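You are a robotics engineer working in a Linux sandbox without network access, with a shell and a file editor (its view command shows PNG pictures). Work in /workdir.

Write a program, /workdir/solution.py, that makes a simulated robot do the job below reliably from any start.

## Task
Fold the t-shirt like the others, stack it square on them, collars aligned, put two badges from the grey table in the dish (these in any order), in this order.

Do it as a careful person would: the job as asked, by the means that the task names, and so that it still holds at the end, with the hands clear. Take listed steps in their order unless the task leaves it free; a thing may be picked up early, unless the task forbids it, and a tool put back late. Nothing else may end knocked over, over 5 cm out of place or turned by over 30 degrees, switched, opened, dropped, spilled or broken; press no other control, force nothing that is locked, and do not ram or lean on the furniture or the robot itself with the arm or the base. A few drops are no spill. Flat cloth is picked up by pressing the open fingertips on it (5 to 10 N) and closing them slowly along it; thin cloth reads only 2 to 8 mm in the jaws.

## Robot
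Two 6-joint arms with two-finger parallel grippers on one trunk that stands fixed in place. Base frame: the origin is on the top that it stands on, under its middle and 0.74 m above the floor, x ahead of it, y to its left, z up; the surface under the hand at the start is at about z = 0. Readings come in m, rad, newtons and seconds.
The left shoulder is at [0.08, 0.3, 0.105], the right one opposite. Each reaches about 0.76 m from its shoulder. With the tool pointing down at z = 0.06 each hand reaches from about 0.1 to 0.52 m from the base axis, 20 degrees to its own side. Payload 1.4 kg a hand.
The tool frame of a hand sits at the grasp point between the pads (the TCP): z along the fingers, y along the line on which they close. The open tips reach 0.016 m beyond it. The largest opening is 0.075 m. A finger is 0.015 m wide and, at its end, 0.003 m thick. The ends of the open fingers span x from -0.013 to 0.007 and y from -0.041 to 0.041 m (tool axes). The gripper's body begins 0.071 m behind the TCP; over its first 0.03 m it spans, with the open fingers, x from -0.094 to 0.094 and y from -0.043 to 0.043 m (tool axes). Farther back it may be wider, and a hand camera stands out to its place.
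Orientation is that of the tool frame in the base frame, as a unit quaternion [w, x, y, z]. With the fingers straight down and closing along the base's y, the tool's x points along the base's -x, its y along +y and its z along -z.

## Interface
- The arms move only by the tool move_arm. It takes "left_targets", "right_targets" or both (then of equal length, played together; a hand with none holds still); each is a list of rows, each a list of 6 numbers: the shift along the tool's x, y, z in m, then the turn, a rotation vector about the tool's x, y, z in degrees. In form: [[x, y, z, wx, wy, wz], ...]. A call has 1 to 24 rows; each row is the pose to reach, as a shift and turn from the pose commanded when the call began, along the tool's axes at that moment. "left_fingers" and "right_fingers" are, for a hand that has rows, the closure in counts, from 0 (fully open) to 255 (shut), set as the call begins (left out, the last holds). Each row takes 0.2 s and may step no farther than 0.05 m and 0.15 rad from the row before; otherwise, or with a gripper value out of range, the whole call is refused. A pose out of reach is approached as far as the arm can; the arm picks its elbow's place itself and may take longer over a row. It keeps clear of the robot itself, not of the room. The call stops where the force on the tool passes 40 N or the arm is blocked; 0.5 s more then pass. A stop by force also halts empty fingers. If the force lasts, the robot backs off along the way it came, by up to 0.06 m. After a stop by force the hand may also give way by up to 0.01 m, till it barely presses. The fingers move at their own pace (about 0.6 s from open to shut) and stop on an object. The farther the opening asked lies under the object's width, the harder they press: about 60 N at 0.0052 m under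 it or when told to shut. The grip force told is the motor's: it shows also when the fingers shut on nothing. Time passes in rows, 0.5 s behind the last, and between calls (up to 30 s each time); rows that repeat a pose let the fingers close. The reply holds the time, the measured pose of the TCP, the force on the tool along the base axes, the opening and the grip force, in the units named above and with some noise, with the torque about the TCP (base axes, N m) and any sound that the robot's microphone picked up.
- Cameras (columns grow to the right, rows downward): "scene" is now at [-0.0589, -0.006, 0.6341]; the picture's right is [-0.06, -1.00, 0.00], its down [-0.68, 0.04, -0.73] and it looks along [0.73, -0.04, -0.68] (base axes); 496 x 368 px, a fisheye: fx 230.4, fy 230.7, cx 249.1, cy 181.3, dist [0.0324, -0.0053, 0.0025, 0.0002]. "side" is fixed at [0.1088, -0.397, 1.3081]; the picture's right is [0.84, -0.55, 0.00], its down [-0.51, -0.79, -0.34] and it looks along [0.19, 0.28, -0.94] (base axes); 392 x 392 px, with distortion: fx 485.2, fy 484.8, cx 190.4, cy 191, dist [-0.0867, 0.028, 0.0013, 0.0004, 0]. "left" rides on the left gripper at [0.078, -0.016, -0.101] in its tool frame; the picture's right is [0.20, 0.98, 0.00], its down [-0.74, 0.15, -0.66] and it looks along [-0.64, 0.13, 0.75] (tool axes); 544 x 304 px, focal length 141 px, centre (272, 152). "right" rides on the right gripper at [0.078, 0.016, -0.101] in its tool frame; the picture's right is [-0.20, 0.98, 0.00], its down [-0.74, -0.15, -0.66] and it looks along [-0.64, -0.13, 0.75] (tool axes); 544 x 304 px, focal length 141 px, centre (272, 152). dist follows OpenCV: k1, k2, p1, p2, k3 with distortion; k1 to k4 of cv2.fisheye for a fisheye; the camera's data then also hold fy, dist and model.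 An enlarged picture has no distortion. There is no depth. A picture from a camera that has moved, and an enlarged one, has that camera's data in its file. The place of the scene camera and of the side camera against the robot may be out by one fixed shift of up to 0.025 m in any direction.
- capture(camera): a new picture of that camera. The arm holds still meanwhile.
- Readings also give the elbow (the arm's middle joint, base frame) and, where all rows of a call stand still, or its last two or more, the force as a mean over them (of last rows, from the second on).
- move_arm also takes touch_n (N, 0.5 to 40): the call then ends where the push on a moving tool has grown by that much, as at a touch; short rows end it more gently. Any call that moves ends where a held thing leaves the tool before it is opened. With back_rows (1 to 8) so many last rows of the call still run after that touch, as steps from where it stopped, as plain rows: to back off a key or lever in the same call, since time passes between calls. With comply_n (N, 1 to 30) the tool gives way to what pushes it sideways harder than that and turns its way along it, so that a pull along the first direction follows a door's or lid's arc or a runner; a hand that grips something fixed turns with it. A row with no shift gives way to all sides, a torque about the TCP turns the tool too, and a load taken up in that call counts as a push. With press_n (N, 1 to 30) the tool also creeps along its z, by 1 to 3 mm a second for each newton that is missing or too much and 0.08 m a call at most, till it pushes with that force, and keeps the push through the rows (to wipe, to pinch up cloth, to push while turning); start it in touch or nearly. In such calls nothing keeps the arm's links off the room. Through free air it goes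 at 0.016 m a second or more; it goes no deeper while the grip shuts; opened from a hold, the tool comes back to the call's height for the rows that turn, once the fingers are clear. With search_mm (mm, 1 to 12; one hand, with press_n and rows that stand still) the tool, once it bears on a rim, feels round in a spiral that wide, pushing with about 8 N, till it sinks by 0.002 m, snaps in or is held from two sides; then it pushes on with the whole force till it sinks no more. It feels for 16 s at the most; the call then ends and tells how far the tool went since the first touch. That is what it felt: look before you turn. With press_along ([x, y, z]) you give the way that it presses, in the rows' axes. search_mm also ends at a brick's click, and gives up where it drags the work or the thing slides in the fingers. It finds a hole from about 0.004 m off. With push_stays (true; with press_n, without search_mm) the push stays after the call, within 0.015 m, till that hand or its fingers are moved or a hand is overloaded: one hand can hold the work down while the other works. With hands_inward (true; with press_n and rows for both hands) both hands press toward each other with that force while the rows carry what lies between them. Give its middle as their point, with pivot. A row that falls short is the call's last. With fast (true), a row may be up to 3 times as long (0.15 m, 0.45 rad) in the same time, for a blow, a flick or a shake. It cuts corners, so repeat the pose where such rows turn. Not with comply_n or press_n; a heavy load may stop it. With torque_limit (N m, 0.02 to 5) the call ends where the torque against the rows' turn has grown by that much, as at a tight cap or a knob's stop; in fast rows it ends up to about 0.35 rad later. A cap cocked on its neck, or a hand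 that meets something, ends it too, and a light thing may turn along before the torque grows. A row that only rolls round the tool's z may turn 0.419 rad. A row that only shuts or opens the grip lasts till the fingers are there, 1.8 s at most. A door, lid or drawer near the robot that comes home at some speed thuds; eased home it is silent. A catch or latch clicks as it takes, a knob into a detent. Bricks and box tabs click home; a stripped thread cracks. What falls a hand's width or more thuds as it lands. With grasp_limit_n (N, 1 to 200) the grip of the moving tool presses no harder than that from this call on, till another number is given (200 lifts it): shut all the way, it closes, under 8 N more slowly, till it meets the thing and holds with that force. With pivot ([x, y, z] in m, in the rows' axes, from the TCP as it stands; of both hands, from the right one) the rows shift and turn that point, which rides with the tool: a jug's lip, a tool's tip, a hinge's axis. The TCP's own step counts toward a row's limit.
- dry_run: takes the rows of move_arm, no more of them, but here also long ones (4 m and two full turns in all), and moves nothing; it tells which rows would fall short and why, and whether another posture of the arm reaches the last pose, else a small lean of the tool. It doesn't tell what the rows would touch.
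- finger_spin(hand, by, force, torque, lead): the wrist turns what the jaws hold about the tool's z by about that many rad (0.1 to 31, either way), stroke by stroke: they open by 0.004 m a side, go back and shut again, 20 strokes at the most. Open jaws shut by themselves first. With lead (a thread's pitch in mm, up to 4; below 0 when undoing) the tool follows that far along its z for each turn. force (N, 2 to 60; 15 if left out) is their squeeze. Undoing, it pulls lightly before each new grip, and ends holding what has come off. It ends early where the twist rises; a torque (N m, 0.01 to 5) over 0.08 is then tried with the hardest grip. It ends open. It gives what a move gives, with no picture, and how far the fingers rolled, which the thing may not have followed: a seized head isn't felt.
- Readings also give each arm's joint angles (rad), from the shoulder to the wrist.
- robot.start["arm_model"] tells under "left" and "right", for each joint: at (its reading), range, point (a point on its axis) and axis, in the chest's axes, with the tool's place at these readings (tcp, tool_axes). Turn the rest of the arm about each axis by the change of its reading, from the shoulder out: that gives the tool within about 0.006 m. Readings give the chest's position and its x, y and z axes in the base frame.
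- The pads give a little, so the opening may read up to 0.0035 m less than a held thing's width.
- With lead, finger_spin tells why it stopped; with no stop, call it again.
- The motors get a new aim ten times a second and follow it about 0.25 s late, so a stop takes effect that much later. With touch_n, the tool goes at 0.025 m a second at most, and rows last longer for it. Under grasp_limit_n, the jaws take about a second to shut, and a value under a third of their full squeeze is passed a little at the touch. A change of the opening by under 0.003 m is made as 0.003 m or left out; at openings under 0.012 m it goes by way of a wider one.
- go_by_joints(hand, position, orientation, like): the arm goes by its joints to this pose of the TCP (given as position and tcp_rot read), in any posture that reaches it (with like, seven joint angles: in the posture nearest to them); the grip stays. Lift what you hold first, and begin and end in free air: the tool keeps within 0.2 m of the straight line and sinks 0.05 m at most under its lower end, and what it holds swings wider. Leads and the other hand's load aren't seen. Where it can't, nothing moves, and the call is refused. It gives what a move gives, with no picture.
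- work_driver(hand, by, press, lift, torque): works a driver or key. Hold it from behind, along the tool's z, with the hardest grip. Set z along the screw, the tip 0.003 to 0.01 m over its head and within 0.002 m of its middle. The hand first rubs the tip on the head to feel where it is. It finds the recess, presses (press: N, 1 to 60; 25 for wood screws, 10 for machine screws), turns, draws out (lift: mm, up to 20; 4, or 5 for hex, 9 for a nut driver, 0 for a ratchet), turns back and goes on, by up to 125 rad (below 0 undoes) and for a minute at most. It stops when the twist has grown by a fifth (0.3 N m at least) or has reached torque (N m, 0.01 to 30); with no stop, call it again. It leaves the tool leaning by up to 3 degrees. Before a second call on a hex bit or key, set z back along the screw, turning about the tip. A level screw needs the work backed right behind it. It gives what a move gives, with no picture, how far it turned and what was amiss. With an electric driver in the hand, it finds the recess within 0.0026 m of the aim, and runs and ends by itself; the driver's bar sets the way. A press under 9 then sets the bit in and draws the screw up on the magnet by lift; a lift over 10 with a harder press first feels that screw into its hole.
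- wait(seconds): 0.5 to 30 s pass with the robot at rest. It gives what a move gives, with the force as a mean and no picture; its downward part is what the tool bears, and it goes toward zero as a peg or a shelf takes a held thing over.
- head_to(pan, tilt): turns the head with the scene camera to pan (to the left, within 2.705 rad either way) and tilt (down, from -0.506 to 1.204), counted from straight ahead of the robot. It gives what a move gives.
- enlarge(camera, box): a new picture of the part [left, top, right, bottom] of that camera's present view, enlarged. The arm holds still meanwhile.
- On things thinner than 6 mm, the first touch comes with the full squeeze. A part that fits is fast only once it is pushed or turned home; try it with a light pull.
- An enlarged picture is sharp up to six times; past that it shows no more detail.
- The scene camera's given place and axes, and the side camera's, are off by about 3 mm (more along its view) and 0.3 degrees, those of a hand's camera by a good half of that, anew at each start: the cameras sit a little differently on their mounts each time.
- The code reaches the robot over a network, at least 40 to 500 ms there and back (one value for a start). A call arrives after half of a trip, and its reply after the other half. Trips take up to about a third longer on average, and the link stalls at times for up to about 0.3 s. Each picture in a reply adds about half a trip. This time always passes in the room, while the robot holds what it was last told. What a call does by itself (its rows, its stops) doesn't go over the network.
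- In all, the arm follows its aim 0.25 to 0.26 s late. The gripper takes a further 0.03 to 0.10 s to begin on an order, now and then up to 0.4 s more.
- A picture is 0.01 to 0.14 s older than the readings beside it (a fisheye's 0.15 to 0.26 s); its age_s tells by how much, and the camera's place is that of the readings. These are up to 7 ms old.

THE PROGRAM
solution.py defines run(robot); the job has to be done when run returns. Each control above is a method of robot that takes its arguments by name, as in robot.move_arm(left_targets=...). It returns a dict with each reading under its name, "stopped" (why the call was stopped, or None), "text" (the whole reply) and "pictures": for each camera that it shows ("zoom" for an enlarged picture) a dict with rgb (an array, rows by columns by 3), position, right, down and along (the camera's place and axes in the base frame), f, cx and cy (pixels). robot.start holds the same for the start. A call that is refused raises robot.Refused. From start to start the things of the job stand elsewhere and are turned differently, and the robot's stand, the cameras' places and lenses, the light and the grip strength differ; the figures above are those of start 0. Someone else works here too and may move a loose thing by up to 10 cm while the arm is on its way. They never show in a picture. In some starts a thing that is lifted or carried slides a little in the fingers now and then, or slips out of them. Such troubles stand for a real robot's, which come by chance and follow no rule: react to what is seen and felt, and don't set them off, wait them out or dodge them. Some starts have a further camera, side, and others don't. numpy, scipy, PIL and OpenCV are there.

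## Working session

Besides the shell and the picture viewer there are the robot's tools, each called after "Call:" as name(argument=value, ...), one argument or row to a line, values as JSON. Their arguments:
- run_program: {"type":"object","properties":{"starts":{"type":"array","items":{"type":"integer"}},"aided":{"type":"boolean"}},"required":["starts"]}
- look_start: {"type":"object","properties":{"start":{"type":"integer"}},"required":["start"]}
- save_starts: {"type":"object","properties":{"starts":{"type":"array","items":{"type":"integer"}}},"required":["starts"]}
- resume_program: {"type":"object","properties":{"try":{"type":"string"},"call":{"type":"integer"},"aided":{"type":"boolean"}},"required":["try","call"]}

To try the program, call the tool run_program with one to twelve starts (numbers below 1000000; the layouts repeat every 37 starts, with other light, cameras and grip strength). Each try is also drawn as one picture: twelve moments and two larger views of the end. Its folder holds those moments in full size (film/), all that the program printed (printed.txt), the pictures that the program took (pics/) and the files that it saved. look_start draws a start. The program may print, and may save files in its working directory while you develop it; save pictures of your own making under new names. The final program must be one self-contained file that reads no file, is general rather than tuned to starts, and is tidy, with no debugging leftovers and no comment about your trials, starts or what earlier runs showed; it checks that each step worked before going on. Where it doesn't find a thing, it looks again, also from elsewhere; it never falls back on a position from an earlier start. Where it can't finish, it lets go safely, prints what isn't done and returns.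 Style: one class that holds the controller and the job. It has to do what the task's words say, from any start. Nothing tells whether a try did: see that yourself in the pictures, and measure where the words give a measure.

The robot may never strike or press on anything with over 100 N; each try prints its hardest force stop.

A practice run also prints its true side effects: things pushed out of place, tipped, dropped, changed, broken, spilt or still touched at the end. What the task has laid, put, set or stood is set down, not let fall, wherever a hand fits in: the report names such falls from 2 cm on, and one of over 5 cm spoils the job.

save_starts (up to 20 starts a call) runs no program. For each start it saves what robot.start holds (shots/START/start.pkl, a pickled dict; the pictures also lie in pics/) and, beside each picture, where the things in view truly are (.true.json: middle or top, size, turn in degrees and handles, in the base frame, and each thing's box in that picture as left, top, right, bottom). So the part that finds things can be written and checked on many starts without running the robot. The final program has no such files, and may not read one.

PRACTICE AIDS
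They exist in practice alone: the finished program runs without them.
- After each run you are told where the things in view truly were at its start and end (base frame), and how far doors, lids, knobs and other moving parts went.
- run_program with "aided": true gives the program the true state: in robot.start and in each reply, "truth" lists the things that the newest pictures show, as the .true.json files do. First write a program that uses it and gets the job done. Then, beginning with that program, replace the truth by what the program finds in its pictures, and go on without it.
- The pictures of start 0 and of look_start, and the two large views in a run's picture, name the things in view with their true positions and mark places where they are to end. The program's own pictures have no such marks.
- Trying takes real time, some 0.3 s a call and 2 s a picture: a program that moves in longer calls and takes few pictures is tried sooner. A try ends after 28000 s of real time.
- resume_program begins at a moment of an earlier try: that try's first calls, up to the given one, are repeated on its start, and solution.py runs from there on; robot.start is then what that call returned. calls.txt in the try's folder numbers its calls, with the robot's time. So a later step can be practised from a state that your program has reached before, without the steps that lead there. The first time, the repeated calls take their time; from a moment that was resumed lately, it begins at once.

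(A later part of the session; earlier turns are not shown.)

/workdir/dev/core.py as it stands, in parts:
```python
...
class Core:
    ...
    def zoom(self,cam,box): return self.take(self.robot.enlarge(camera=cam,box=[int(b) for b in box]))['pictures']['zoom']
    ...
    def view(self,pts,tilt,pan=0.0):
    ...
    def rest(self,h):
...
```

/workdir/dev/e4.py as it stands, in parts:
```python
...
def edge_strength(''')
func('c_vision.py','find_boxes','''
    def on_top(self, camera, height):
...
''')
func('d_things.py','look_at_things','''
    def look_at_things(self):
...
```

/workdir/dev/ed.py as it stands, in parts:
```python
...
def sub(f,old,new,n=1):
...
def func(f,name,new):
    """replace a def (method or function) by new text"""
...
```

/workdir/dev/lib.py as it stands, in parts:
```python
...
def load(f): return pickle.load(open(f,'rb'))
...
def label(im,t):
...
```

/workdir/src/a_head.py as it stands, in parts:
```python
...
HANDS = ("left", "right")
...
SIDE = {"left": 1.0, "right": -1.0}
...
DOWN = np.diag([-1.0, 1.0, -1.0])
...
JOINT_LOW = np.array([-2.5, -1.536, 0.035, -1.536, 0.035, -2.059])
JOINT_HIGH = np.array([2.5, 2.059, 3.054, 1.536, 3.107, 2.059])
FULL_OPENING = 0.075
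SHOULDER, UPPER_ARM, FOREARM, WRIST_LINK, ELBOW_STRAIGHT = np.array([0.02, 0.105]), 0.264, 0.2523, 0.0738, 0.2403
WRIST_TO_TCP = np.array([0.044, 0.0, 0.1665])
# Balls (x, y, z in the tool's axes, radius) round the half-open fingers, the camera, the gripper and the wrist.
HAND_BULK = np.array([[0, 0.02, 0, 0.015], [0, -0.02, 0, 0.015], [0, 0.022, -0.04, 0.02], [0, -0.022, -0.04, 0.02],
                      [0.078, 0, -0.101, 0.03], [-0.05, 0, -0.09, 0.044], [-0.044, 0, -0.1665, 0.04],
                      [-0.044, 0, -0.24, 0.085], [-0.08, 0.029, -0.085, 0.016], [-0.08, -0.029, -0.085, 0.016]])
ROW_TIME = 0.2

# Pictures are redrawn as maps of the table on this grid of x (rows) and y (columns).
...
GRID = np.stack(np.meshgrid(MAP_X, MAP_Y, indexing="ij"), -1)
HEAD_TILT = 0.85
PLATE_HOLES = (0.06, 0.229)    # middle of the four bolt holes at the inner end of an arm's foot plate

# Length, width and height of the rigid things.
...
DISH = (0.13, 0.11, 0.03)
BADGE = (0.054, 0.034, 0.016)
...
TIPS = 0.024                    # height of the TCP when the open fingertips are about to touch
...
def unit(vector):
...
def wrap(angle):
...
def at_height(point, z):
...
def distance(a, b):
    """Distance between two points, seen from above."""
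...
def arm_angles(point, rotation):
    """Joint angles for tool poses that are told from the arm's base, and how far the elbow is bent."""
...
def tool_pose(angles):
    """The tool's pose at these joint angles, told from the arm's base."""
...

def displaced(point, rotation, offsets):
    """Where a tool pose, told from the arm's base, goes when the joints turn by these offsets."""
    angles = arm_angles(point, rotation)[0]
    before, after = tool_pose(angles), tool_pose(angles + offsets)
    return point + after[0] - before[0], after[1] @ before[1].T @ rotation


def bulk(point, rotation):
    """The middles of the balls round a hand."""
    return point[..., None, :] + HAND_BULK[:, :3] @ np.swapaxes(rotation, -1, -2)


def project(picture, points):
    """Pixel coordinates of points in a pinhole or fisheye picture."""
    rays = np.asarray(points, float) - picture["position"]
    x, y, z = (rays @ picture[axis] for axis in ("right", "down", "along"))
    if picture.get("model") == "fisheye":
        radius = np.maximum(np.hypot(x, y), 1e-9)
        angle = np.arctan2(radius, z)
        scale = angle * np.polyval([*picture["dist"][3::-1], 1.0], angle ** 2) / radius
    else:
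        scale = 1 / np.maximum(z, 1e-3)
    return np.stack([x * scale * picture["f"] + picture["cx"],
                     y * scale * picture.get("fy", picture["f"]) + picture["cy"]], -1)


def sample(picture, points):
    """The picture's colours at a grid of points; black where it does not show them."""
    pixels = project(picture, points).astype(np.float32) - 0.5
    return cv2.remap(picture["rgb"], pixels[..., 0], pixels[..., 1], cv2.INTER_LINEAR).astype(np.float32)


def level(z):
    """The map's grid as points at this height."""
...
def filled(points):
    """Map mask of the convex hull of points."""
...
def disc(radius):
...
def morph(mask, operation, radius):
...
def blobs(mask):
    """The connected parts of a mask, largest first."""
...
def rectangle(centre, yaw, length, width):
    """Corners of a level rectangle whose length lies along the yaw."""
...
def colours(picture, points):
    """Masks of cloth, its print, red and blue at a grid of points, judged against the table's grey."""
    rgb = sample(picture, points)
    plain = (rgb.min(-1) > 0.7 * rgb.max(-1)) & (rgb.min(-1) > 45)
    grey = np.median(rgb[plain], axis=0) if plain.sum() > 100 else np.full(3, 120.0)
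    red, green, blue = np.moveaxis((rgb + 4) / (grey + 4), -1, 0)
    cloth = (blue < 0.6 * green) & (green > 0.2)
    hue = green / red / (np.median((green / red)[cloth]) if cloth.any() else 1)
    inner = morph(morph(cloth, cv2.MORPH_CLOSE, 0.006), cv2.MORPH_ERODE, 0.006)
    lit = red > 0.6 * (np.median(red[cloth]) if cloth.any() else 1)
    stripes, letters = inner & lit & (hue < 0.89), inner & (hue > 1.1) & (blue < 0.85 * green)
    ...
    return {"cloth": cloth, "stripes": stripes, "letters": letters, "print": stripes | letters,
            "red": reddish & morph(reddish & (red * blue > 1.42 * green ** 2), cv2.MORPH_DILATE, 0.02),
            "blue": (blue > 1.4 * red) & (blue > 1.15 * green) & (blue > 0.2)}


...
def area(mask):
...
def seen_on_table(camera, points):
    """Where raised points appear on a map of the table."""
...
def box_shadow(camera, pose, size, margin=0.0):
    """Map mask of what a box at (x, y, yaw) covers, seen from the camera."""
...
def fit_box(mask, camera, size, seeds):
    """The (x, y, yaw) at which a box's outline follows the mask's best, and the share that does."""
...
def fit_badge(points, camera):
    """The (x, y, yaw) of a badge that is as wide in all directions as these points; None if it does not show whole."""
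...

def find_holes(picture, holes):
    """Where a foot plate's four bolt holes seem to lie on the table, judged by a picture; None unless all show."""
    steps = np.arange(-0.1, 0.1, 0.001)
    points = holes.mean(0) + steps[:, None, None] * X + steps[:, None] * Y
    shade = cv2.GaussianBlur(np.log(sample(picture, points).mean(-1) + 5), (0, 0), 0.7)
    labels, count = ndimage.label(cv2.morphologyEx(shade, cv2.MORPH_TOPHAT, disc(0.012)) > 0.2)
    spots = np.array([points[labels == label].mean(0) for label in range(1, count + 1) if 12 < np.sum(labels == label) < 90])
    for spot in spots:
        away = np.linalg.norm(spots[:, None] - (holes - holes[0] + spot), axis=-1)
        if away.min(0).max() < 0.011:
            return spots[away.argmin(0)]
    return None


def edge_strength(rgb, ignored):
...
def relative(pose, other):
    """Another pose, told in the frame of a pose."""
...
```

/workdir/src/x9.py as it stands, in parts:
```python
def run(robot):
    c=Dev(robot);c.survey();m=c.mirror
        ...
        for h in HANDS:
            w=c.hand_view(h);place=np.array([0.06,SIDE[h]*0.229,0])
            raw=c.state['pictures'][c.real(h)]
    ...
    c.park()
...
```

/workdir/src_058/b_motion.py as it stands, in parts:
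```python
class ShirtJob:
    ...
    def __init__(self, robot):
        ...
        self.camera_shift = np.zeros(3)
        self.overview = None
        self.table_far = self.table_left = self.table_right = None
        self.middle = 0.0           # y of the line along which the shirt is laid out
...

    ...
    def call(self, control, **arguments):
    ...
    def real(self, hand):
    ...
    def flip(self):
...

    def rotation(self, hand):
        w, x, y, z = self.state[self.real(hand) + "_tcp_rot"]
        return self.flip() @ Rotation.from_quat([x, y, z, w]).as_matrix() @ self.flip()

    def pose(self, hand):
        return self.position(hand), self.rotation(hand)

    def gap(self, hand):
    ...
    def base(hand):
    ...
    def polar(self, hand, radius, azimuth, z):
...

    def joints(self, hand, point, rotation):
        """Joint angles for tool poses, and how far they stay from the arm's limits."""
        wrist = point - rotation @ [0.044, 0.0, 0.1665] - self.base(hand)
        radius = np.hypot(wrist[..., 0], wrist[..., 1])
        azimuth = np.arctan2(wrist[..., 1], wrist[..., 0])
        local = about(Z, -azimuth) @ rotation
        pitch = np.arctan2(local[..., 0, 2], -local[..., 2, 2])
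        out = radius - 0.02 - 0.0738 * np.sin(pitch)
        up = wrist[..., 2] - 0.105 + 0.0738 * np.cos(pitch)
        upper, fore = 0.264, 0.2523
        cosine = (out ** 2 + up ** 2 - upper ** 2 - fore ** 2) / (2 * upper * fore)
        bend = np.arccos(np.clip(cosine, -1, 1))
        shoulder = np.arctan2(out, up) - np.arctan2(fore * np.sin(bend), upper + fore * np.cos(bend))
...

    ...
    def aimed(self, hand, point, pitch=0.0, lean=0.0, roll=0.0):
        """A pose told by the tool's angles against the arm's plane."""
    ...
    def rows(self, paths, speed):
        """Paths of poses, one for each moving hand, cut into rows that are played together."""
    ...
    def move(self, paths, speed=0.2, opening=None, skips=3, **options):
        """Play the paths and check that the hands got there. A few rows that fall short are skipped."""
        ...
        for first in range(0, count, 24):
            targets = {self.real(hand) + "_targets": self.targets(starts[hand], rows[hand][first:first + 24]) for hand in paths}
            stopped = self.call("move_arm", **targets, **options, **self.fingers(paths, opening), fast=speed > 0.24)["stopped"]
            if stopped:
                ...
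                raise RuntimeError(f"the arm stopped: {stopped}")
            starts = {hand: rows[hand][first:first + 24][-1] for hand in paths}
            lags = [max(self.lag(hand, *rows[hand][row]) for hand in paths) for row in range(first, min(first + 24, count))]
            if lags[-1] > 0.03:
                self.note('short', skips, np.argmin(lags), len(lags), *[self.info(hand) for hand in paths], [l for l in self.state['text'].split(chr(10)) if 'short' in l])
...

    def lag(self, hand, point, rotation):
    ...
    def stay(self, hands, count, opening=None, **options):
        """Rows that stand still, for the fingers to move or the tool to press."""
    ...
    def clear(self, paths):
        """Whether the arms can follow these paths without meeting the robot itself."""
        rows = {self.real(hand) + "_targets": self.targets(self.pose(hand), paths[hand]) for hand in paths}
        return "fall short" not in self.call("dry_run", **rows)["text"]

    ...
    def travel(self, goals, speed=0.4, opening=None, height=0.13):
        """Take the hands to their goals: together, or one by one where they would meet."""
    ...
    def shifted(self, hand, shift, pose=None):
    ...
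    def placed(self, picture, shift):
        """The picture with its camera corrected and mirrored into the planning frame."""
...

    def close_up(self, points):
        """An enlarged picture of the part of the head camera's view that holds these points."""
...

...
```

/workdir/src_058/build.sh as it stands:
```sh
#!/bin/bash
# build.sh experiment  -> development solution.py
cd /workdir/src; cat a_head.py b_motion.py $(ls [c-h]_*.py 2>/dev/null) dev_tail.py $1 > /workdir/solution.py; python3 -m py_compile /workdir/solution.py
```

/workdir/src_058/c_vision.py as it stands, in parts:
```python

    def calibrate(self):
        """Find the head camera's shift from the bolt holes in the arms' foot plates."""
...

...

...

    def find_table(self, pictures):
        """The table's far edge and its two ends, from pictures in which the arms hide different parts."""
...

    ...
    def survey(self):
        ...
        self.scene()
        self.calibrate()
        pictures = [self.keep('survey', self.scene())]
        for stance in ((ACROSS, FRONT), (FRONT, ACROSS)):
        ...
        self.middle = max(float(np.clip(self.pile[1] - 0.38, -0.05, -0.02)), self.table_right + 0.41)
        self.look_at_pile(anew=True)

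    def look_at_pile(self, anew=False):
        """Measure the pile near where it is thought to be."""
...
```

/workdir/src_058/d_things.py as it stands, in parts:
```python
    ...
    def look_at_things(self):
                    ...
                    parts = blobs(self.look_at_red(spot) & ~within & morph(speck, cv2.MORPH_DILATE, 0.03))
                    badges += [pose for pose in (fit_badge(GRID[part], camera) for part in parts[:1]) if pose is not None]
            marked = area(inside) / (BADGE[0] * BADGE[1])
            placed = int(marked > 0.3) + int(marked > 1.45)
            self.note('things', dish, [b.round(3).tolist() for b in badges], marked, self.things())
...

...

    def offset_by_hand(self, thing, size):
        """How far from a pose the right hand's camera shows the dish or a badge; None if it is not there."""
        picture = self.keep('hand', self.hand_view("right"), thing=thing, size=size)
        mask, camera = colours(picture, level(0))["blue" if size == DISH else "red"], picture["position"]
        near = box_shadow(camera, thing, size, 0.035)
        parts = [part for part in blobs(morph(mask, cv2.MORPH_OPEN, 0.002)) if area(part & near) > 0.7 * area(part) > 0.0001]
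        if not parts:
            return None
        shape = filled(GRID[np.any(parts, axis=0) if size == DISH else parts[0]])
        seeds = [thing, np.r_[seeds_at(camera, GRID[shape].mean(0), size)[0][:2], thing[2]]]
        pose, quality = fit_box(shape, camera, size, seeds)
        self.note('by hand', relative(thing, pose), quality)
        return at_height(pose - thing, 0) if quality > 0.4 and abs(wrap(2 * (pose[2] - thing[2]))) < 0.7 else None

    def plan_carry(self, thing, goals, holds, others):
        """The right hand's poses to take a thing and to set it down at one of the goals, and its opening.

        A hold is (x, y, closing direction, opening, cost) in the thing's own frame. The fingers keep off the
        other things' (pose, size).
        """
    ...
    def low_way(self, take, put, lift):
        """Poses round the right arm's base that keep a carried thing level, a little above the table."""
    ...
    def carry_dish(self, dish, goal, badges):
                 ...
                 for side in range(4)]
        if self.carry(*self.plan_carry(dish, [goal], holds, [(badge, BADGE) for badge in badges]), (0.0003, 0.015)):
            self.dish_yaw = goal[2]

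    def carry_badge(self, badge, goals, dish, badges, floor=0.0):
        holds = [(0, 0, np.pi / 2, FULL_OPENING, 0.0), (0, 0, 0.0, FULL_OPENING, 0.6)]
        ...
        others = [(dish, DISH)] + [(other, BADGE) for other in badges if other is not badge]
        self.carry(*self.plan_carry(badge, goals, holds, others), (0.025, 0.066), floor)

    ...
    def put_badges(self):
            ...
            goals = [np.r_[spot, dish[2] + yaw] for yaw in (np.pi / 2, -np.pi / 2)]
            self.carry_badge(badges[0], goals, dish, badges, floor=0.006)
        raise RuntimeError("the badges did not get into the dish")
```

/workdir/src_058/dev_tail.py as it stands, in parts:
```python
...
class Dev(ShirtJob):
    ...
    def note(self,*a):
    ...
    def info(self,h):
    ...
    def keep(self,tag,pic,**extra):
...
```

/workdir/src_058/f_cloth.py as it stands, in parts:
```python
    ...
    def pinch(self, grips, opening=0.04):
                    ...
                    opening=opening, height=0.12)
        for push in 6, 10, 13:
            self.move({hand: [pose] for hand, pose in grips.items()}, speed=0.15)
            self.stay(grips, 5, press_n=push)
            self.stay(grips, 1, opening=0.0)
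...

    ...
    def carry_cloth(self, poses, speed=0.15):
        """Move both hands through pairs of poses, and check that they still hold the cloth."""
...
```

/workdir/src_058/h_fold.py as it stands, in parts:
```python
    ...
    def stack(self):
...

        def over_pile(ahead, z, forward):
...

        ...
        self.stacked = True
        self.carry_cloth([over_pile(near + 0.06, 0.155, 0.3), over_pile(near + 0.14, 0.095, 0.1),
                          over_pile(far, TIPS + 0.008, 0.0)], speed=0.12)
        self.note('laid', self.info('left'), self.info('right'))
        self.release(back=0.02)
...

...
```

View /workdir/v/a.jpg

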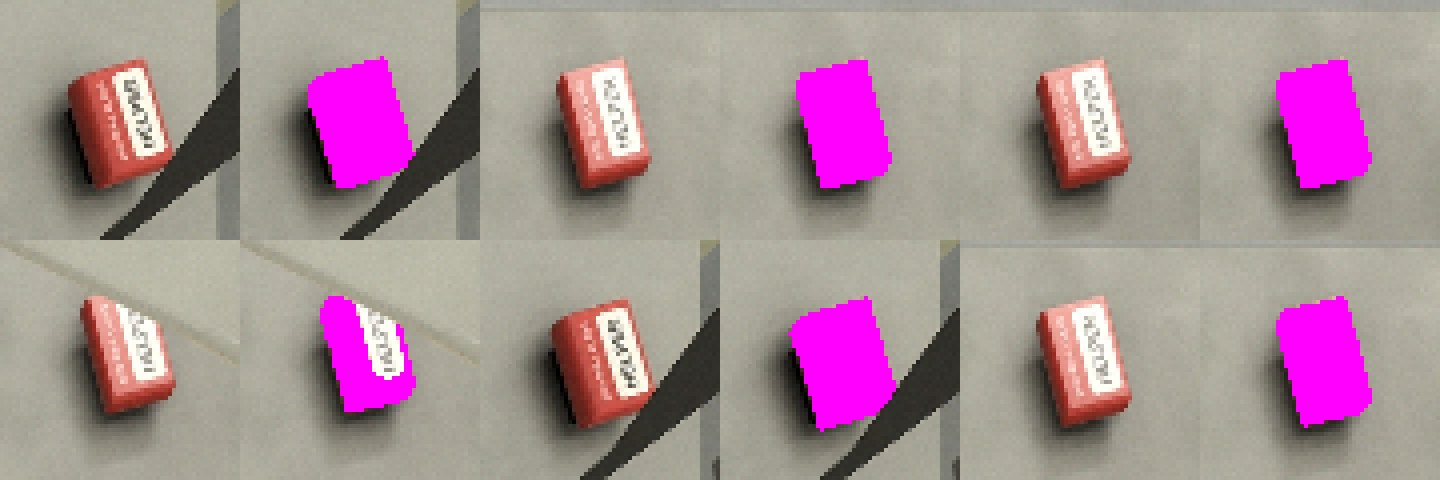

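```bash
cd /workdir/dev; python3 - <<'E'
from ed import *
sub('a_head.py','cv2.MORPH_DILATE, 0.02),\n            "blue"','cv2.MORPH_DILATE, 0.035),\n            "blue"')
sub('a_head.py','''WRIST_TO_TCP = np.array([0.044, 0.0, 0.1665])
''','''WRIST_TO_TCP = np.array([0.044, 0.0, 0.1665])
HOME = np.array([0.34, 0.0, 0.131])     # from an arm's base: where its readings are true, with the tool pointing down
JOINT_DOUBT = np.array([0.006, 0.015, 0.02, 0.06, 0.04, 0.07])   # by how much the joints' readings may be out
''')
sub('a_head.py','''PLATE_HOLES = (0.06, 0.229)    # middle of the four bolt holes at the inner end of an arm's foot plate
''','''# The four bolt holes at the inner end of the left arm's foot plate, and poses from which its hand camera sees
# them (radius, azimuth, height, pitch, lean, roll).
PLATE_HOLES = np.array([[x, y, 0.002] for x in (0.04, 0.08) for y in (0.209, 0.249)])
PLATE_VIEWS = ((0.31, -0.17, 0.19, 0.23, -0.1, 1.68), (0.3, -0.66, 0.17, 0.62, -0.67, 1.82),
               (0.28, -0.85, 0.29, 0.57, 0.0, 1.66), (0.25, -1.05, 0.2, 0.4, -0.2, -1.6))
''')
func('a_head.py','displaced','''
def displaced(point, rotation, offsets):
    """Where a tool pose, told from the arm's base, goes when the joints turn by these offsets."""
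    angles = arm_angles(point, rotation)[0]
    before, after = tool_pose(angles), tool_pose(angles + offsets)
    return point + after[0] - before[0], after[1] @ before[1].T @ rotation


def home_shift(offsets):
    """The shift that keeps the readings true at the home pose in spite of these offsets of the joints."""
    return HOME - displaced(HOME, DOWN, offsets)[0]
''')
sub('b_motion.py','''        self.overview = None
''','''        self.joint_offsets = {hand: np.zeros(6) for hand in HANDS}      # true angles less those that are read
        self.overview = None
''')
func('b_motion.py','position','''
    def reading(self, hand):
        """A hand's pose as the motors tell it."""
        point, (w, x, y, z) = (self.state[self.real(hand) + name] for name in ("_position", "_tcp_rot"))
        return self.flip() @ point, self.flip() @ Rotation.from_quat([x, y, z, w]).as_matrix() @ self.flip()

    def as_true(self, hand, pose):
        point, rotation = displaced(pose[0] - self.base(hand), pose[1], self.joint_offsets[hand])
        return point + self.base(hand) + home_shift(self.joint_offsets[hand]), rotation

    def as_read(self, hand, pose):
        offsets = self.joint_offsets[hand]
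        point, rotation = displaced(pose[0] - self.base(hand) - home_shift(offsets), pose[1], -offsets)
        return point + self.base(hand), rotation

    def pose(self, hand):
        return self.as_true(hand, self.reading(hand))

    def position(self, hand):
        return self.pose(hand)[0]
''')
s=open('/workdir/src/b_motion.py').read()
s=s.replace('''    def rotation(self, hand):
        w, x, y, z = self.state[self.real(hand) + "_tcp_rot"]
        return self.flip() @ Rotation.from_quat([x, y, z, w]).as_matrix() @ self.flip()

    def pose(self, hand):
        return self.position(hand), self.rotation(hand)
''','''    def rotation(self, hand):
        return self.pose(hand)[1]
''')
open('/workdir/src/b_motion.py','w').write(s)
func('b_motion.py','joints','''
    def joints(self, hand, point, rotation):
        """Joint readings for tool poses, and how far they stay from the arm's limits."""
        offsets = self.joint_offsets[hand]
        local = point - self.base(hand) - home_shift(offsets)
        angles, bend = arm_angles(local, rotation)
        angles = angles - offsets
        margins = (np.minimum(angles - JOINT_LOW, JOINT_HIGH - angles).min(-1),
                   bend - max(offsets[2], 0) - np.interp(point[..., 2], [0.2, 0.4], [0.3, 0.55]),
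                   5 * np.linalg.norm((local - rotation @ WRIST_TO_TCP)[..., :2], axis=-1) - 0.25)
        return angles, np.min(np.broadcast_arrays(*margins), axis=0)
''')
E
grep -n "home_shift\|def pose\|def rotation\|def position\|0\.24" ../src/[b-h]_*.py | cut -c1-170
```

```text
../src/b_motion.py:46:        return point + self.base(hand) + home_shift(self.joint_offsets[hand]), rotation
../src/b_motion.py:50:        point, rotation = displaced(pose[0] - self.base(hand) - home_shift(offsets), pose[1], -offsets)
../src/b_motion.py:53:    def pose(self, hand):
../src/b_motion.py:56:    def position(self, hand):
../src/b_motion.py:59:    def rotation(self, hand):
../src/b_motion.py:78:        local = point - self.base(hand) - home_shift(offsets)
../src/b_motion.py:138:        most_turn = 0.28 if speed > 0.24 else 0.135
../src/b_motion.py:190:            stopped = self.call("move_arm", **targets, **options, **self.fingers(paths, opening), fast=speed > 0.24)["stopped"]
../src/b_motion.py:233:            path.append(self.off_wall(hand, self.aimed(hand, self.polar(hand, max(radius, 0.24), azimuth, z), *angles), 0.025))
../src/f_cloth.py:56:            self.move(paths, speed=0.24)
../src/g_unfold.py:120:        self.move(self.lift_paths({hand: self.pose(hand) for hand in HANDS}, self.lay_ends(width, yaws), yaws), speed=0.24)
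../src/g_unfold.py:181:                          self.aimed(hand, end + 0.04 * Z, 0.3)]}, speed=0.24)
../src/g_unfold.py:264:            goal = [np.clip(cuff[0], 0.265, 0.3), np.interp(cuff[0], [0.22, 0.29], [0.205, 0.24])]
../src/h_fold.py:126:        self.carry_cloth([over_pile(near - 0.015, 0.24, 0.5), over_pile(near - 0.015, 0.19, 0.4)])
../src/h_fold.py:176:        goal = np.array([0.39, np.clip(GRID[package][:, 1].max() + 0.14, 0.24, 0.3), -0.08])
```

```bash
cd /workdir/dev; python3 - <<'E'
from ed import *
sub('b_motion.py','''        self.joint_offsets = {hand: np.zeros(6) for hand in HANDS}      # true angles less those that are read
''','''        self.arm_errors = dict.fromkeys(HANDS, (np.zeros(6), np.zeros(3)))    # offsets of the joints, and their home shift
''')
func('b_motion.py','as_true','''
    def as_true(self, hand, pose):
        offsets, shift = self.arm_errors[hand]
        point, rotation = displaced(pose[0] - self.base(hand), pose[1], offsets)
        return point + self.base(hand) + shift, rotation
''')
func('b_motion.py','as_read','''
    def as_read(self, hand, pose):
        offsets, shift = self.arm_errors[hand]
        point, rotation = displaced(pose[0] - self.base(hand) - shift, pose[1], -offsets)
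        return point + self.base(hand), rotation
''')
sub('b_motion.py','''        offsets = self.joint_offsets[hand]
        local = point - self.base(hand) - home_shift(offsets)
''','''        offsets, shift = self.arm_errors[hand]
        local = point - self.base(hand) - shift
''')
sub('b_motion.py','most_turn = 0.28 if speed > 0.24 else 0.135','most_turn = 0.28 if speed > BRISK else 0.128')
sub('b_motion.py','fast=speed > 0.24','fast=speed > BRISK')
sub('f_cloth.py','speed=0.24','speed=BRISK');sub('g_unfold.py','speed=0.24','speed=BRISK',0)
sub('a_head.py','ROW_TIME = 0.2\n','ROW_TIME, BRISK = 0.2, 0.225    # the highest speed at which rows need not be fast ones\n')
func('b_motion.py','targets','''
    def targets(self, hand, start, poses):
        """Poses as the shifts and turns that the robot takes, counted from a starting pose."""
        origin, axes = self.as_read(hand, start)
        signs = np.array([1, self.mirror, 1, self.mirror, 1, self.mirror])
        targets, last = [], np.zeros(3)
        for point, rotation in (self.as_read(hand, pose) for pose in poses):
            turn = Rotation.from_matrix(axes.T @ rotation).as_rotvec(degrees=True)
            last = min(turn, turn - 360 * unit(turn), key=lambda choice: np.linalg.norm(choice - last))
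            targets.append((signs * np.r_[axes.T @ (point - origin), last]).tolist())
        return targets
''')
sub('b_motion.py','''            targets = {self.real(hand) + "_targets": self.targets(starts[hand], rows[hand][first:first + 24]) for hand in paths}
''','''            part = {hand: rows[hand][first:first + 24] for hand in paths}
            targets = {self.real(hand) + "_targets": self.targets(hand, starts[hand], part[hand]) for hand in paths}
''')
sub('b_motion.py','''            starts = {hand: rows[hand][first:first + 24][-1] for hand in paths}
            lags = [max(self.lag(hand, *rows[hand][row]) for hand in paths) for row in range(first, min(first + 24, count))]
''','''            starts = {hand: part[hand][-1] for hand in paths}
            lags = np.max([self.lags(hand, part[hand]) for hand in paths], axis=0)
''')
func('b_motion.py','lag','''
    def lags(self, hand, poses):
        """How far the hand is from each of these poses."""
        place, axes = self.pose(hand)
        return [max(np.linalg.norm(place - point), 0.06 * np.linalg.norm(axes - rotation)) for point, rotation in poses]
''')
sub('b_motion.py','self.targets(self.pose(hand), paths[hand])','self.targets(hand, self.pose(hand), paths[hand])')
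func('b_motion.py','lower','''
    def settle(self, hands):
        """Give an arm that is stretched out the time to come to rest."""
        if any(distance(self.position(hand), self.base(hand)) > 0.44 for hand in hands):
            self.call("wait", seconds=1.0)

    def lower(self, hand, pose):
        """Bring a hand down to a pose, stopping at a touch; whether it got there.

        If the joints' friction leaves it beside the pose, it goes up a little and comes down again.
        """
        if self.position(hand)[2] > pose[0][2] + 0.06:
            self.move({hand: [self.shifted(hand, 0.045 * Z, pose)]}, speed=0.15)
        for rise in 0.0, 0.015, 0.0:
            above = self.shifted(hand, (self.position(hand)[2] - pose[0][2] + rise) * Z, pose)
            with contextlib.suppress(RuntimeError):
                self.move({hand: [above, pose]}, speed=0.04, touch_n=14)
            miss = self.position(hand) - pose[0]
            self.note('lowered', miss)
            if miss[2] < 0.008 and np.hypot(*miss[:2]) < 0.008:
                break
        return miss[2] < 0.008
''')
func('b_motion.py','close_up','''
    def enlarged(self, camera, view, points):
        """An enlarged picture of the part of a camera's view that holds these points."""
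        pixels, size = project(view, points), np.array(view["rgb"].shape[1::-1])
        box = np.r_[np.clip(pixels.min(0), 0, size - 8), np.clip(pixels.max(0), 8, size)]
        return self.call("enlarge", camera=camera, box=[int(edge) for edge in box])["pictures"]["zoom"]

    def close_up(self, points):
        """An enlarged picture by the head camera."""
        return self.placed(self.enlarged("scene", self.placed(self.overview, self.camera_shift), points), self.camera_shift)
''')
func('b_motion.py','hand_view','''
    def hand_view(self, hand, points=None):
        """A picture by a hand's camera, enlarged round these points if any are given."""
        name = self.real(hand)
        picture = self.placed(self.call("capture", camera=name)["pictures"][name], 0.0)
        if points is not None:
            picture = self.placed(self.enlarged(name, picture, points), 0.0)
        return carried(picture, self.reading(hand), self.pose(hand))
''')
sub('a_head.py','''def sample(picture, points):''','''def carried(picture, start, end):
    """The picture with its camera moved as a hand is moved from one pose to another."""
    turn = end[1] @ start[1].T
    axes = {axis: turn @ picture[axis] for axis in ("right", "down", "along")}
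    return {**picture, **axes, "position": end[0] + turn @ (picture["position"] - start[0])}


def sample(picture, points):''')
func('a_head.py','find_holes','''
def find_holes(picture, holes):
    """The pixels at which a foot plate's four bolt holes show; None unless all do."""
    steps = np.arange(-0.1, 0.1, 0.001)
    points = holes.mean(0) + steps[:, None, None] * X + steps[:, None] * Y
    shade = cv2.GaussianBlur(np.log(sample(picture, points).mean(-1) + 5), (0, 0), 0.7)
    labels, count = ndimage.label(cv2.morphologyEx(shade, cv2.MORPH_TOPHAT, disc(0.012)) > 0.2)
    spots = np.array([points[labels == label].mean(0) for label in range(1, count + 1) if 12 < np.sum(labels == label) < 90])
    for spot in spots:
        away = np.linalg.norm(spots[:, None] - (holes - holes[0] + spot), axis=-1)
        if away.min(0).max() < 0.011:
            return spots[away.argmin(0)]
    return None
'''.replace("The pixels at which a foot plate's four bolt holes show;","Where a picture puts a foot plate's four bolt holes;"))
sub('c_vision.py','''    def find_table(''','''    def calibrate_arms(self):
        """Find the offsets of the arms' joints from where the hands' cameras see the bolt holes."""
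        self.arm_errors = dict.fromkeys(HANDS, (np.zeros(6), np.zeros(3)))
        sights = {hand: [] for hand in HANDS}
        for radius, azimuth, z, pitch, lean, roll in PLATE_VIEWS:
            self.travel({hand: self.aimed(hand, self.polar(hand, radius, side * azimuth, z), pitch, side * lean, side * roll)
                         for hand, side in SIDE.items()})
            self.call("wait", seconds=0.6)
            for hand, side in SIDE.items():
                holes = PLATE_HOLES * [1, side, 1]
                picture = self.keep('cal' + hand, self.hand_view(hand, rectangle(holes.mean(0), 0, 0.19, 0.19)))
                seen = find_holes(picture, holes)
                if seen is not None:
                    sights[hand].append((self.pose(hand), picture["position"], seen, holes))

        def misfit(offsets, hand):
            self.arm_errors[hand] = offsets.copy(), home_shift(offsets)
            errors = [offsets / JOINT_DOUBT]
            for pose, camera, seen, holes in sights[hand]:
                point, rotation = self.as_true(hand, pose)
                moved = point + (np.vstack([camera, seen]) - pose[0]) @ pose[1] @ rotation.T
                error = (seen_on_table(moved[0], moved[1:]) - seen_on_table(moved[0], holes))[:, :2]
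                errors += [error.mean(0) / 0.002, np.ravel(error - error.mean(0)) / 0.0004]
            return np.concatenate(errors)

        for hand in HANDS:
            fit = optimize.least_squares(misfit, np.zeros(6), args=[hand])
            self.arm_errors[hand] = fit.x, home_shift(fit.x)
            self.note('arm', hand, len(sights[hand]), fit.x, fit.cost)

    def find_table(''')
func('c_vision.py','calibrate','''
    def calibrate_head(self):
        """Find the head camera's shift from the bolt holes in the arms' foot plates."""
        sights = []
        for side in SIDE.values():
            holes = PLATE_HOLES * [1, side, 1]
            picture = self.keep('calhead', self.close_up(rectangle(holes.mean(0), 0, 0.14, 0.14)))
            seen = find_holes(picture, holes)
            if seen is not None:
                sights.append((picture, seen.mean(0), holes.mean(0)))

        def misfit(shift):
            errors = [project(picture, holes - shift) - project(picture, seen) for picture, seen, holes in sights]
            return np.concatenate([*errors, 100 * shift])

        self.camera_shift = self.camera_shift + optimize.least_squares(misfit, np.zeros(3)).x
''')
sub('c_vision.py','        self.calibrate()\n','        self.calibrate_head()\n')
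sub('c_vision.py','        self.look_at_pile(anew=True)\n','        self.calibrate_arms()\n        self.look_at_pile(anew=True)\n')
E
../src/build.sh x9.py; cat ../runs/059_start4/pics/*zoom.json | head -c 600; echo; cat > t10.py <<'E'
from lib import *
import json
n=0;bad=0
for d in sorted(glob.glob('../runs/05[0-9]_start*')+glob.glob('../runs/04[0-9]_start*')):
    fs=sorted(glob.glob(d+'/pics/*zoom.png'))[:2];L=[l for l in open(d+'/log.txt')] if os.path.exists(d+'/log.txt') else []
    if len(fs)<2 or not L or 'survey' not in L[0]: continue
    r=[]
    for f,sd in zip(fs,(1,-1)):
        j=json.load(open(f[:-4]+'.json'));pic={k:np.array(v) if isinstance(v,list) else v for k,v in j.items()};pic['rgb']=cv2.imread(f)[:,:,::-1].copy()
        r.append(S.find_holes(pic,S.PLATE_HOLES*[1,sd,1]))
    n+=1
    if any(x is None for x in r): bad+=1;print(d,[x is None for x in r])
print(n,bad)
E
python3 t10.py | tail -20
```

```text
{"position": [-0.0654, 0.0, 0.624], "right": [-0.0003, -1.0, 0.0], "down": [-0.7518, 0.0002, -0.6594], "along": [0.6594, -0.0002, -0.7518], "f": 1403.5, "cx": 858.2, "cy": -590.6, "age_s": 0.188}{"position": [-0.0654, 0.0, 0.624], "right": [-0.0003, -1.0, 0.0], "down": [-0.7518, 0.0002, -0.6594], "along": [0.6594, -0.0002, -0.7518], "f": 1410.1, "cx": -359.3, "cy": -593.4, "age_s": 0.184}{"position": [-0.0654, 0.0, 0.624], "right": [-0.0003, -1.0, 0.0], "down": [-0.7518, 0.0003, -0.6594], "along": [0.6594, -0.0002, -0.7518], "f": 522.6, "cx": 682.8, "cy": 159.1, "age_s": 0.195}{"position": [-0
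94 0
```

```bash
cd /workdir/dev; python3 - <<'E'
from ed import *
sub('a_head.py','[[x, y, 0.002] for','[[x, y, 0.0] for')
sub('c_vision.py','(seen_on_table(moved[0], moved[1:]) - seen_on_table(moved[0], holes))[:, :2]','(seen_on_table(moved[0], moved[1:]) - holes)[:, :2]')
func('d_things.py','offset_by_hand','''
    def offset_by_hand(self, thing, size):
        """How far from a pose the right hand's camera shows the dish or a badge; None if it is no longer there."""
        self.settle(["right"])
        picture = self.keep('hand', self.hand_view("right"), thing=thing, size=size)
        mask, camera = colours(picture, level(0))["blue" if size == DISH else "red"], picture["position"]
        mask = morph(mask, cv2.MORPH_OPEN, 0.002)
        if area(mask & box_shadow(camera, thing, size)) < 0.1 * size[0] * size[1]:
            return None
        near = box_shadow(camera, thing, size, 0.035)
        parts = [part for part in blobs(mask) if area(part & near) > 0.7 * area(part) > 0.0001]
        if parts:
            shape = filled(GRID[np.any(parts, axis=0) if size == DISH else parts[0]])
            pose, quality = fit_box(shape, camera, size, [thing, np.r_[GRID[shape].mean(0), thing[2]]])
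            self.note('by hand', relative(thing, pose), quality)
            if quality > 0.65 and abs(wrap(2 * (pose[2] - thing[2]))) < 0.7:
                return at_height(pose - thing, 0)
        return np.zeros(3)
''')
func('d_things.py','carry','''
    def carry(self, thing, size, take, put, opening, dish=None):
        """Take the dish or a badge and set it down, in the dish if that is given; whether all went well."""
        least, most, rise, lift, play = (0.0003, 0.015, 0.006, 0.028, 0.025) if size == DISH else (0.025, 0.066, -0.003, 0.04, 0.01)
        self.travel({"right": self.shifted("right", 0.05 * Z, take)}, opening=opening, height=0.1)
        offset = self.offset_by_hand(thing, size)
        done = offset is not None and self.lower("right", self.shifted("right", offset + rise * Z, take))
        if done:
            self.stay(["right"], 1, opening=0.0)
            self.note('took', self.info('right'))
            done = least < self.gap("right") < most
        if done:
            rise = self.position("right")[2] - TIPS
            way = self.low_way(take, put, rise + lift)
            try:
                self.move({"right": way}, speed=0.15)
                offset = np.zeros(3) if dish is None else self.offset_by_hand(dish, DISH)
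                done = offset is not None and self.lower("right", self.shifted("right", offset + (rise + 0.006 * (dish is not None)) * Z, put))
                if not done:
                    self.move({"right": way[::-1]}, speed=0.15)
            except RuntimeError as error:
                self.note(error)
                done = False
            if not done and self.gap("right") > least:
                self.lower("right", self.shifted("right", (TIPS + rise - self.position("right")[2]) * Z))
            self.note('put', done, self.info('right'))
        self.stay(["right"], 1, opening=min(self.gap("right") + play, FULL_OPENING))
        self.move({"right": [self.shifted("right", 0.07 * Z)]}, speed=0.15)
        return done
''')
sub('d_things.py','self.carry(*self.plan_carry(dish, [goal], holds, [(badge, BADGE) for badge in badges]), (0.0003, 0.015))','self.carry(dish, DISH, *self.plan_carry(dish, [goal], holds, [(badge, BADGE) for badge in badges]))')
sub('d_things.py','def carry_badge(self, badge, goals, dish, badges, floor=0.0):','def carry_badge(self, badge, goals, dish, badges, into=None):')
sub('d_things.py','self.carry(*self.plan_carry(badge, goals, holds, others), (0.025, 0.066), floor)','self.carry(badge, BADGE, *self.plan_carry(badge, goals, holds, others), into)')
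sub('d_things.py','dish, badges, floor=0.006)','dish, badges, into=dish)')
sub('d_things.py','''                    badges += [pose for pose in (fit_badge(GRID[part], camera) for part in parts[:1]) if pose is not None]
''','''                    badges += [pose for pose in (fit_badge(GRID[part], camera) for part in parts[:1])
                               if pose is not None and pose[0] < self.table_far and pose[1] > self.table_right]
''')
sub('f_cloth.py','''        for push in 6, 10, 13:
            self.move({hand: [pose] for hand, pose in grips.items()}, speed=0.15)
''','''        self.settle(grips)
        for push in 6, 10, 13:
            self.move({hand: [pose] for hand, pose in grips.items()}, speed=0.15)
            self.note('down', [(self.position(hand) - pose[0]).round(3).tolist() for hand, pose in grips.items()])
            if any(distance(self.position(hand), pose[0]) > 0.008 for hand, pose in grips.items()):
                self.move({hand: [self.shifted(hand, 0.025 * Z, pose), pose] for hand, pose in grips.items()}, speed=0.12)
                self.note('again', [(self.position(hand) - pose[0]).round(3).tolist() for hand, pose in grips.items()])
''')
sub('h_fold.py','''        self.carry_cloth([over_pile(near + 0.06, 0.155, 0.3), over_pile(near + 0.14, 0.095, 0.1),
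                          over_pile(far, TIPS + 0.008, 0.0)], speed=0.12)
''','''        self.carry_cloth([over_pile(near + 0.06, 0.155, 0.3), over_pile(near + 0.14, 0.095, 0.1)], speed=0.12)
        self.carry_cloth([over_pile(far, TIPS + 0.008, 0.0)], speed=0.07)
''')
E
cd ../src; ./build.sh x3.py; cat x3.py; cat x4.py
```

```text
def run(robot):
    c=Dev(robot)
    try:
        c.survey();c.clear_table();c.note('cleared');c.return_dish();c.note('returned');c.put_badges();c.note('done')
    except RuntimeError as e: c.note('failed',e)
def run(robot):
    c=Dev(robot);c.rounds=13;c.tries=1
    c.work();c.note("done",c.things(),c.slabs(),c.shirt());c.side()
```

Call:
run_program(
  starts=[27,12,4,25,13,9],
  aided=true,
)

```text
start 27: the program ran to its end; ended at 136 s after 115 calls; force stops 0; side effects: none; picture: runs/060_start27/film.png
truly, at the start (base frame, m): yellow t-shirt middle [0.38, -0.082, 0.022], its own corners (two of the hem, then the upper outer ends) [[0.435, -0.073, 0.003], [0.375, -0.086, 0.002], [0.366, -0.013, 0.001], [0.391, -0.204, 0.001]], the middle of its top edge [0.326, -0.103, 0.002], 22% lying open; badge middle [0.471, -0.35, 0.008], turned 2.0 degrees; badge dish top [0.086, -0.507, 0.004], turned -146.0 degrees; badge middle [0.49, -0.513, 0.008], turned 94.0 degrees; dish middle [0.086, -0.507, 0.015], turned -146.0 degrees; folded yellow t-shirt middle [0.277, 0.16, 0.052], turned 122.0 degrees; folded yellow t-shirt middle [0.276, 0.157, 0.031], turned 124.0 degrees; folded yellow t-shirt middle [0.277, 0.165, 0.01], turned 121.0 degrees
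truly, at the end (base frame, m): yellow t-shirt middle [0.38, -0.082, 0.022], its own corners (two of the hem, then the upper outer ends) [[0.435, -0.073, 0.003], [0.375, -0.086, 0.002], [0.366, -0.013, 0.001], [0.391, -0.204, 0.001]], the middle of its top edge [0.326, -0.103, 0.002], 22% lying open; badge middle [0.106, -0.49, 0.012], turned 127.0 degrees; badge dish top [0.086, -0.507, 0.004], turned -146.0 degrees; badge middle [0.059, -0.515, 0.012], turned -58.0 degrees; folded yellow t-shirt middle [0.277, 0.16, 0.052], turned 122.0 degrees; folded yellow t-shirt middle [0.276, 0.157, 0.031], turned 124.0 degrees; folded yellow t-shirt middle [0.277, 0.165, 0.01], turned 121.0 degrees

start 12: the program ran to its end; ended at 112 s after 95 calls; force stops 0; side effects: none; picture: runs/060_start12/film.png
truly, at the start (base frame, m): yellow t-shirt middle [0.301, -0.118, 0.022], its own corners (two of the hem, then the upper outer ends) [[0.356, -0.109, 0.003], [0.296, -0.122, 0.002], [0.286, -0.049, 0.001], [0.312, -0.24, 0.002]], the middle of its top edge [0.247, -0.139, 0.002], 22% lying open; badge middle [0.528, -0.241, 0.008], turned 14.0 degrees; badge dish top [0.079, -0.559, 0.004], turned 53.0 degrees; badge middle [0.442, -0.646, 0.008], turned 17.0 degrees; folded yellow t-shirt middle [0.309, 0.256, 0.052], turned 106.0 degrees; folded yellow t-shirt middle [0.304, 0.249, 0.031], turned 107.0 degrees; folded yellow t-shirt middle [0.307, 0.254, 0.01], turned 104.0 degrees; dish middle [0.079, -0.559, 0.015], turned 53.0 degrees
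truly, at the end (base frame, m): yellow t-shirt middle [0.301, -0.118, 0.022], its own corners (two of the hem, then the upper outer ends) [[0.356, -0.109, 0.003], [0.296, -0.122, 0.002], [0.286, -0.049, 0.001], [0.312, -0.24, 0.002]], the middle of its top edge [0.247, -0.139, 0.002], 22% lying open; badge middle [0.093, -0.546, 0.012], turned -38.0 degrees; badge dish top [0.079, -0.559, 0.004], turned 53.0 degrees; badge middle [0.059, -0.576, 0.012], turned 144.0 degrees; folded yellow t-shirt middle [0.309, 0.256, 0.052], turned 106.0 degrees; folded yellow t-shirt middle [0.304, 0.249, 0.031], turned 107.0 degrees; folded yellow t-shirt middle [0.307, 0.254, 0.01], turned 104.0 degrees; dish middle [0.079, -0.559, 0.015], turned 53.0 degrees

start 4: the program ran to its end; ended at 150 s after 136 calls; force stops 0; side effects: none; picture: runs/060_start4/film.png
truly, at the start (base frame, m): yellow t-shirt middle [0.37, 0.205, 0.022], its own corners (two of the hem, then the upper outer ends) [[0.417, 0.235, 0.003], [0.367, 0.199, 0.002], [0.329, 0.262, 0.001], [0.428, 0.097, 0.002]], the middle of its top edge [0.329, 0.164, 0.002], 22% lying open; badge middle [0.48, -0.273, 0.008], turned -92.0 degrees; badge dish top [0.318, -0.099, 0.004], turned -15.0 degrees; badge middle [0.515, -0.119, 0.008], turned -73.0 degrees; folded yellow t-shirt middle [0.366, 0.505, 0.052], turned 120.0 degrees; folded yellow t-shirt middle [0.364, 0.503, 0.031], turned 121.0 degrees; dish middle [0.318, -0.099, 0.015], turned -15.0 degrees; folded yellow t-shirt middle [0.366, 0.511, 0.01], turned 118.0 degrees
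truly, at the end (base frame, m): yellow t-shirt middle [0.37, 0.205, 0.022], its own corners (two of the hem, then the upper outer ends) [[0.417, 0.235, 0.003], [0.367, 0.199, 0.002], [0.329, 0.262, 0.001], [0.428, 0.097, 0.002]], the middle of its top edge [0.329, 0.164, 0.002], 22% lying open; badge middle [0.334, -0.111, 0.012], turned -107.0 degrees; badge dish top [0.31, -0.102, 0.004], turned -15.0 degrees; badge middle [0.284, -0.096, 0.012], turned -105.0 degrees; folded yellow t-shirt middle [0.366, 0.505, 0.052], turned 120.0 degrees; folded yellow t-shirt middle [0.364, 0.503, 0.031], turned 121.0 degrees; folded yellow t-shirt middle [0.366, 0.511, 0.01], turned 118.0 degrees

start 25: the program ran to its end; ended at 230 s after 147 calls; force stops 0; side effects: none; picture: runs/060_start25/film.png
truly, at the start (base frame, m): yellow t-shirt middle [0.214, -0.187, 0.022], its own corners (two of the hem, then the upper outer ends) [[0.158, -0.194, 0.003], [0.219, -0.183, 0.002], [0.226, -0.256, 0.001], [0.206, -0.064, 0.002]], the middle of its top edge [0.268, -0.168, 0.002], 22% lying open; badge middle [0.338, 0.254, 0.008], turned -133.0 degrees; badge dish top [0.53, 0.221, 0.004], turned 99.0 degrees; badge middle [0.114, 0.078, 0.008], turned 153.0 degrees; folded yellow t-shirt middle [0.274, -0.363, 0.052], turned -78.0 degrees; folded yellow t-shirt middle [0.279, -0.352, 0.031], turned -77.0 degrees; folded yellow t-shirt middle [0.276, -0.359, 0.01], turned -80.0 degrees; dish middle [0.53, 0.221, 0.015], turned 99.0 degrees
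truly, at the end (base frame, m): yellow t-shirt middle [0.214, -0.187, 0.022], its own corners (two of the hem, then the upper outer ends) [[0.158, -0.194, 0.003], [0.219, -0.183, 0.002], [0.226, -0.256, 0.001], [0.206, -0.064, 0.002]], the middle of its top edge [0.268, -0.168, 0.002], 22% lying open; badge middle [0.524, 0.254, 0.012], turned -171.0 degrees; badge dish top [0.528, 0.228, 0.004], turned 97.0 degrees; badge middle [0.528, 0.201, 0.012], turned -174.0 degrees; folded yellow t-shirt middle [0.274, -0.363, 0.052], turned -78.0 degrees; folded yellow t-shirt middle [0.279, -0.352, 0.031], turned -77.0 degrees; folded yellow t-shirt middle [0.276, -0.359, 0.01], turned -80.0 degrees

start 13: the program ran to its end; ended at 171 s after 147 calls; force stops 0; side effects: none; picture: runs/060_start13/film.png
truly, at the start (base frame, m): yellow t-shirt middle [0.327, 0.248, 0.022], its own corners (two of the hem, then the upper outer ends) [[0.378, 0.27, 0.003], [0.322, 0.243, 0.002], [0.296, 0.311, 0.001], [0.367, 0.132, 0.002]], the middle of its top edge [0.28, 0.215, 0.002], 22% lying open; badge middle [0.489, -0.145, 0.008], turned -15.0 degrees; badge dish top [0.331, 0.026, 0.004], turned -179.0 degrees; badge middle [0.461, 0.058, 0.008], turned 19.0 degrees; dish middle [0.331, 0.026, 0.015], turned -179.0 degrees; folded yellow t-shirt middle [0.37, 0.605, 0.031], turned 93.0 degrees; folded yellow t-shirt middle [0.377, 0.612, 0.052], turned 92.0 degrees; folded yellow t-shirt middle [0.376, 0.613, 0.01], turned 90.0 degrees
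truly, at the end (base frame, m): yellow t-shirt middle [0.327, 0.248, 0.022], its own corners (two of the hem, then the upper outer ends) [[0.378, 0.27, 0.003], [0.322, 0.243, 0.002], [0.296, 0.311, 0.001], [0.367, 0.132, 0.002]], the middle of its top edge [0.28, 0.215, 0.002], 22% lying open; badge middle [0.352, 0.031, 0.012], turned 92.0 degrees; badge dish top [0.329, 0.03, 0.004], turned -179.0 degrees; badge middle [0.298, 0.028, 0.012], turned 89.0 degrees; folded yellow t-shirt middle [0.377, 0.612, 0.052], turned 92.0 degrees; folded yellow t-shirt middle [0.37, 0.605, 0.031], turned 93.0 degrees; folded yellow t-shirt middle [0.376, 0.613, 0.01], turned 90.0 degrees; dish middle [0.329, 0.03, 0.015], turned -179.0 degrees

start 9: the program ran to its end; ended at 89 s after 95 calls; force stops 0; side effects: none; picture: runs/060_start9/film.png
truly, at the start (base frame, m): yellow t-shirt middle [0.399, -0.103, 0.022], its own corners (two of the hem, then the upper outer ends) [[0.452, -0.084, 0.003], [0.395, -0.108, 0.002], [0.372, -0.038, 0.001], [0.432, -0.221, 0.002]], the middle of its top edge [0.35, -0.133, 0.002], 22% lying open; badge middle [0.154, -0.676, 0.008], turned 17.0 degrees; badge dish top [0.039, -0.483, 0.004], turned 168.0 degrees; badge middle [0.428, -0.451, 0.008], turned -17.0 degrees; folded yellow t-shirt middle [0.4, 0.265, 0.052], turned 58.0 degrees; folded yellow t-shirt middle [0.395, 0.26, 0.031], turned 59.0 degrees; folded yellow t-shirt middle [0.403, 0.262, 0.01], turned 57.0 degrees; dish middle [0.039, -0.483, 0.015], turned 168.0 degrees
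truly, at the end (base frame, m): yellow t-shirt middle [0.399, -0.103, 0.022], its own corners (two of the hem, then the upper outer ends) [[0.452, -0.084, 0.003], [0.395, -0.108, 0.002], [0.372, -0.038, 0.001], [0.432, -0.221, 0.002]], the middle of its top edge [0.35, -0.133, 0.002], 22% lying open; badge middle [0.061, -0.489, 0.012], turned -105.0 degrees; badge dish top [0.039, -0.483, 0.004], turned 168.0 degrees; badge middle [0.014, -0.474, 0.012], turned 77.0 degrees; folded yellow t-shirt middle [0.4, 0.265, 0.052], turned 58.0 degrees; folded yellow t-shirt middle [0.395, 0.26, 0.031], turned 59.0 degrees; folded yellow t-shirt middle [0.403, 0.262, 0.01], turned 57.0 degrees; dish middle [0.039, -0.483, 0.015], turned 168.0 degrees
```

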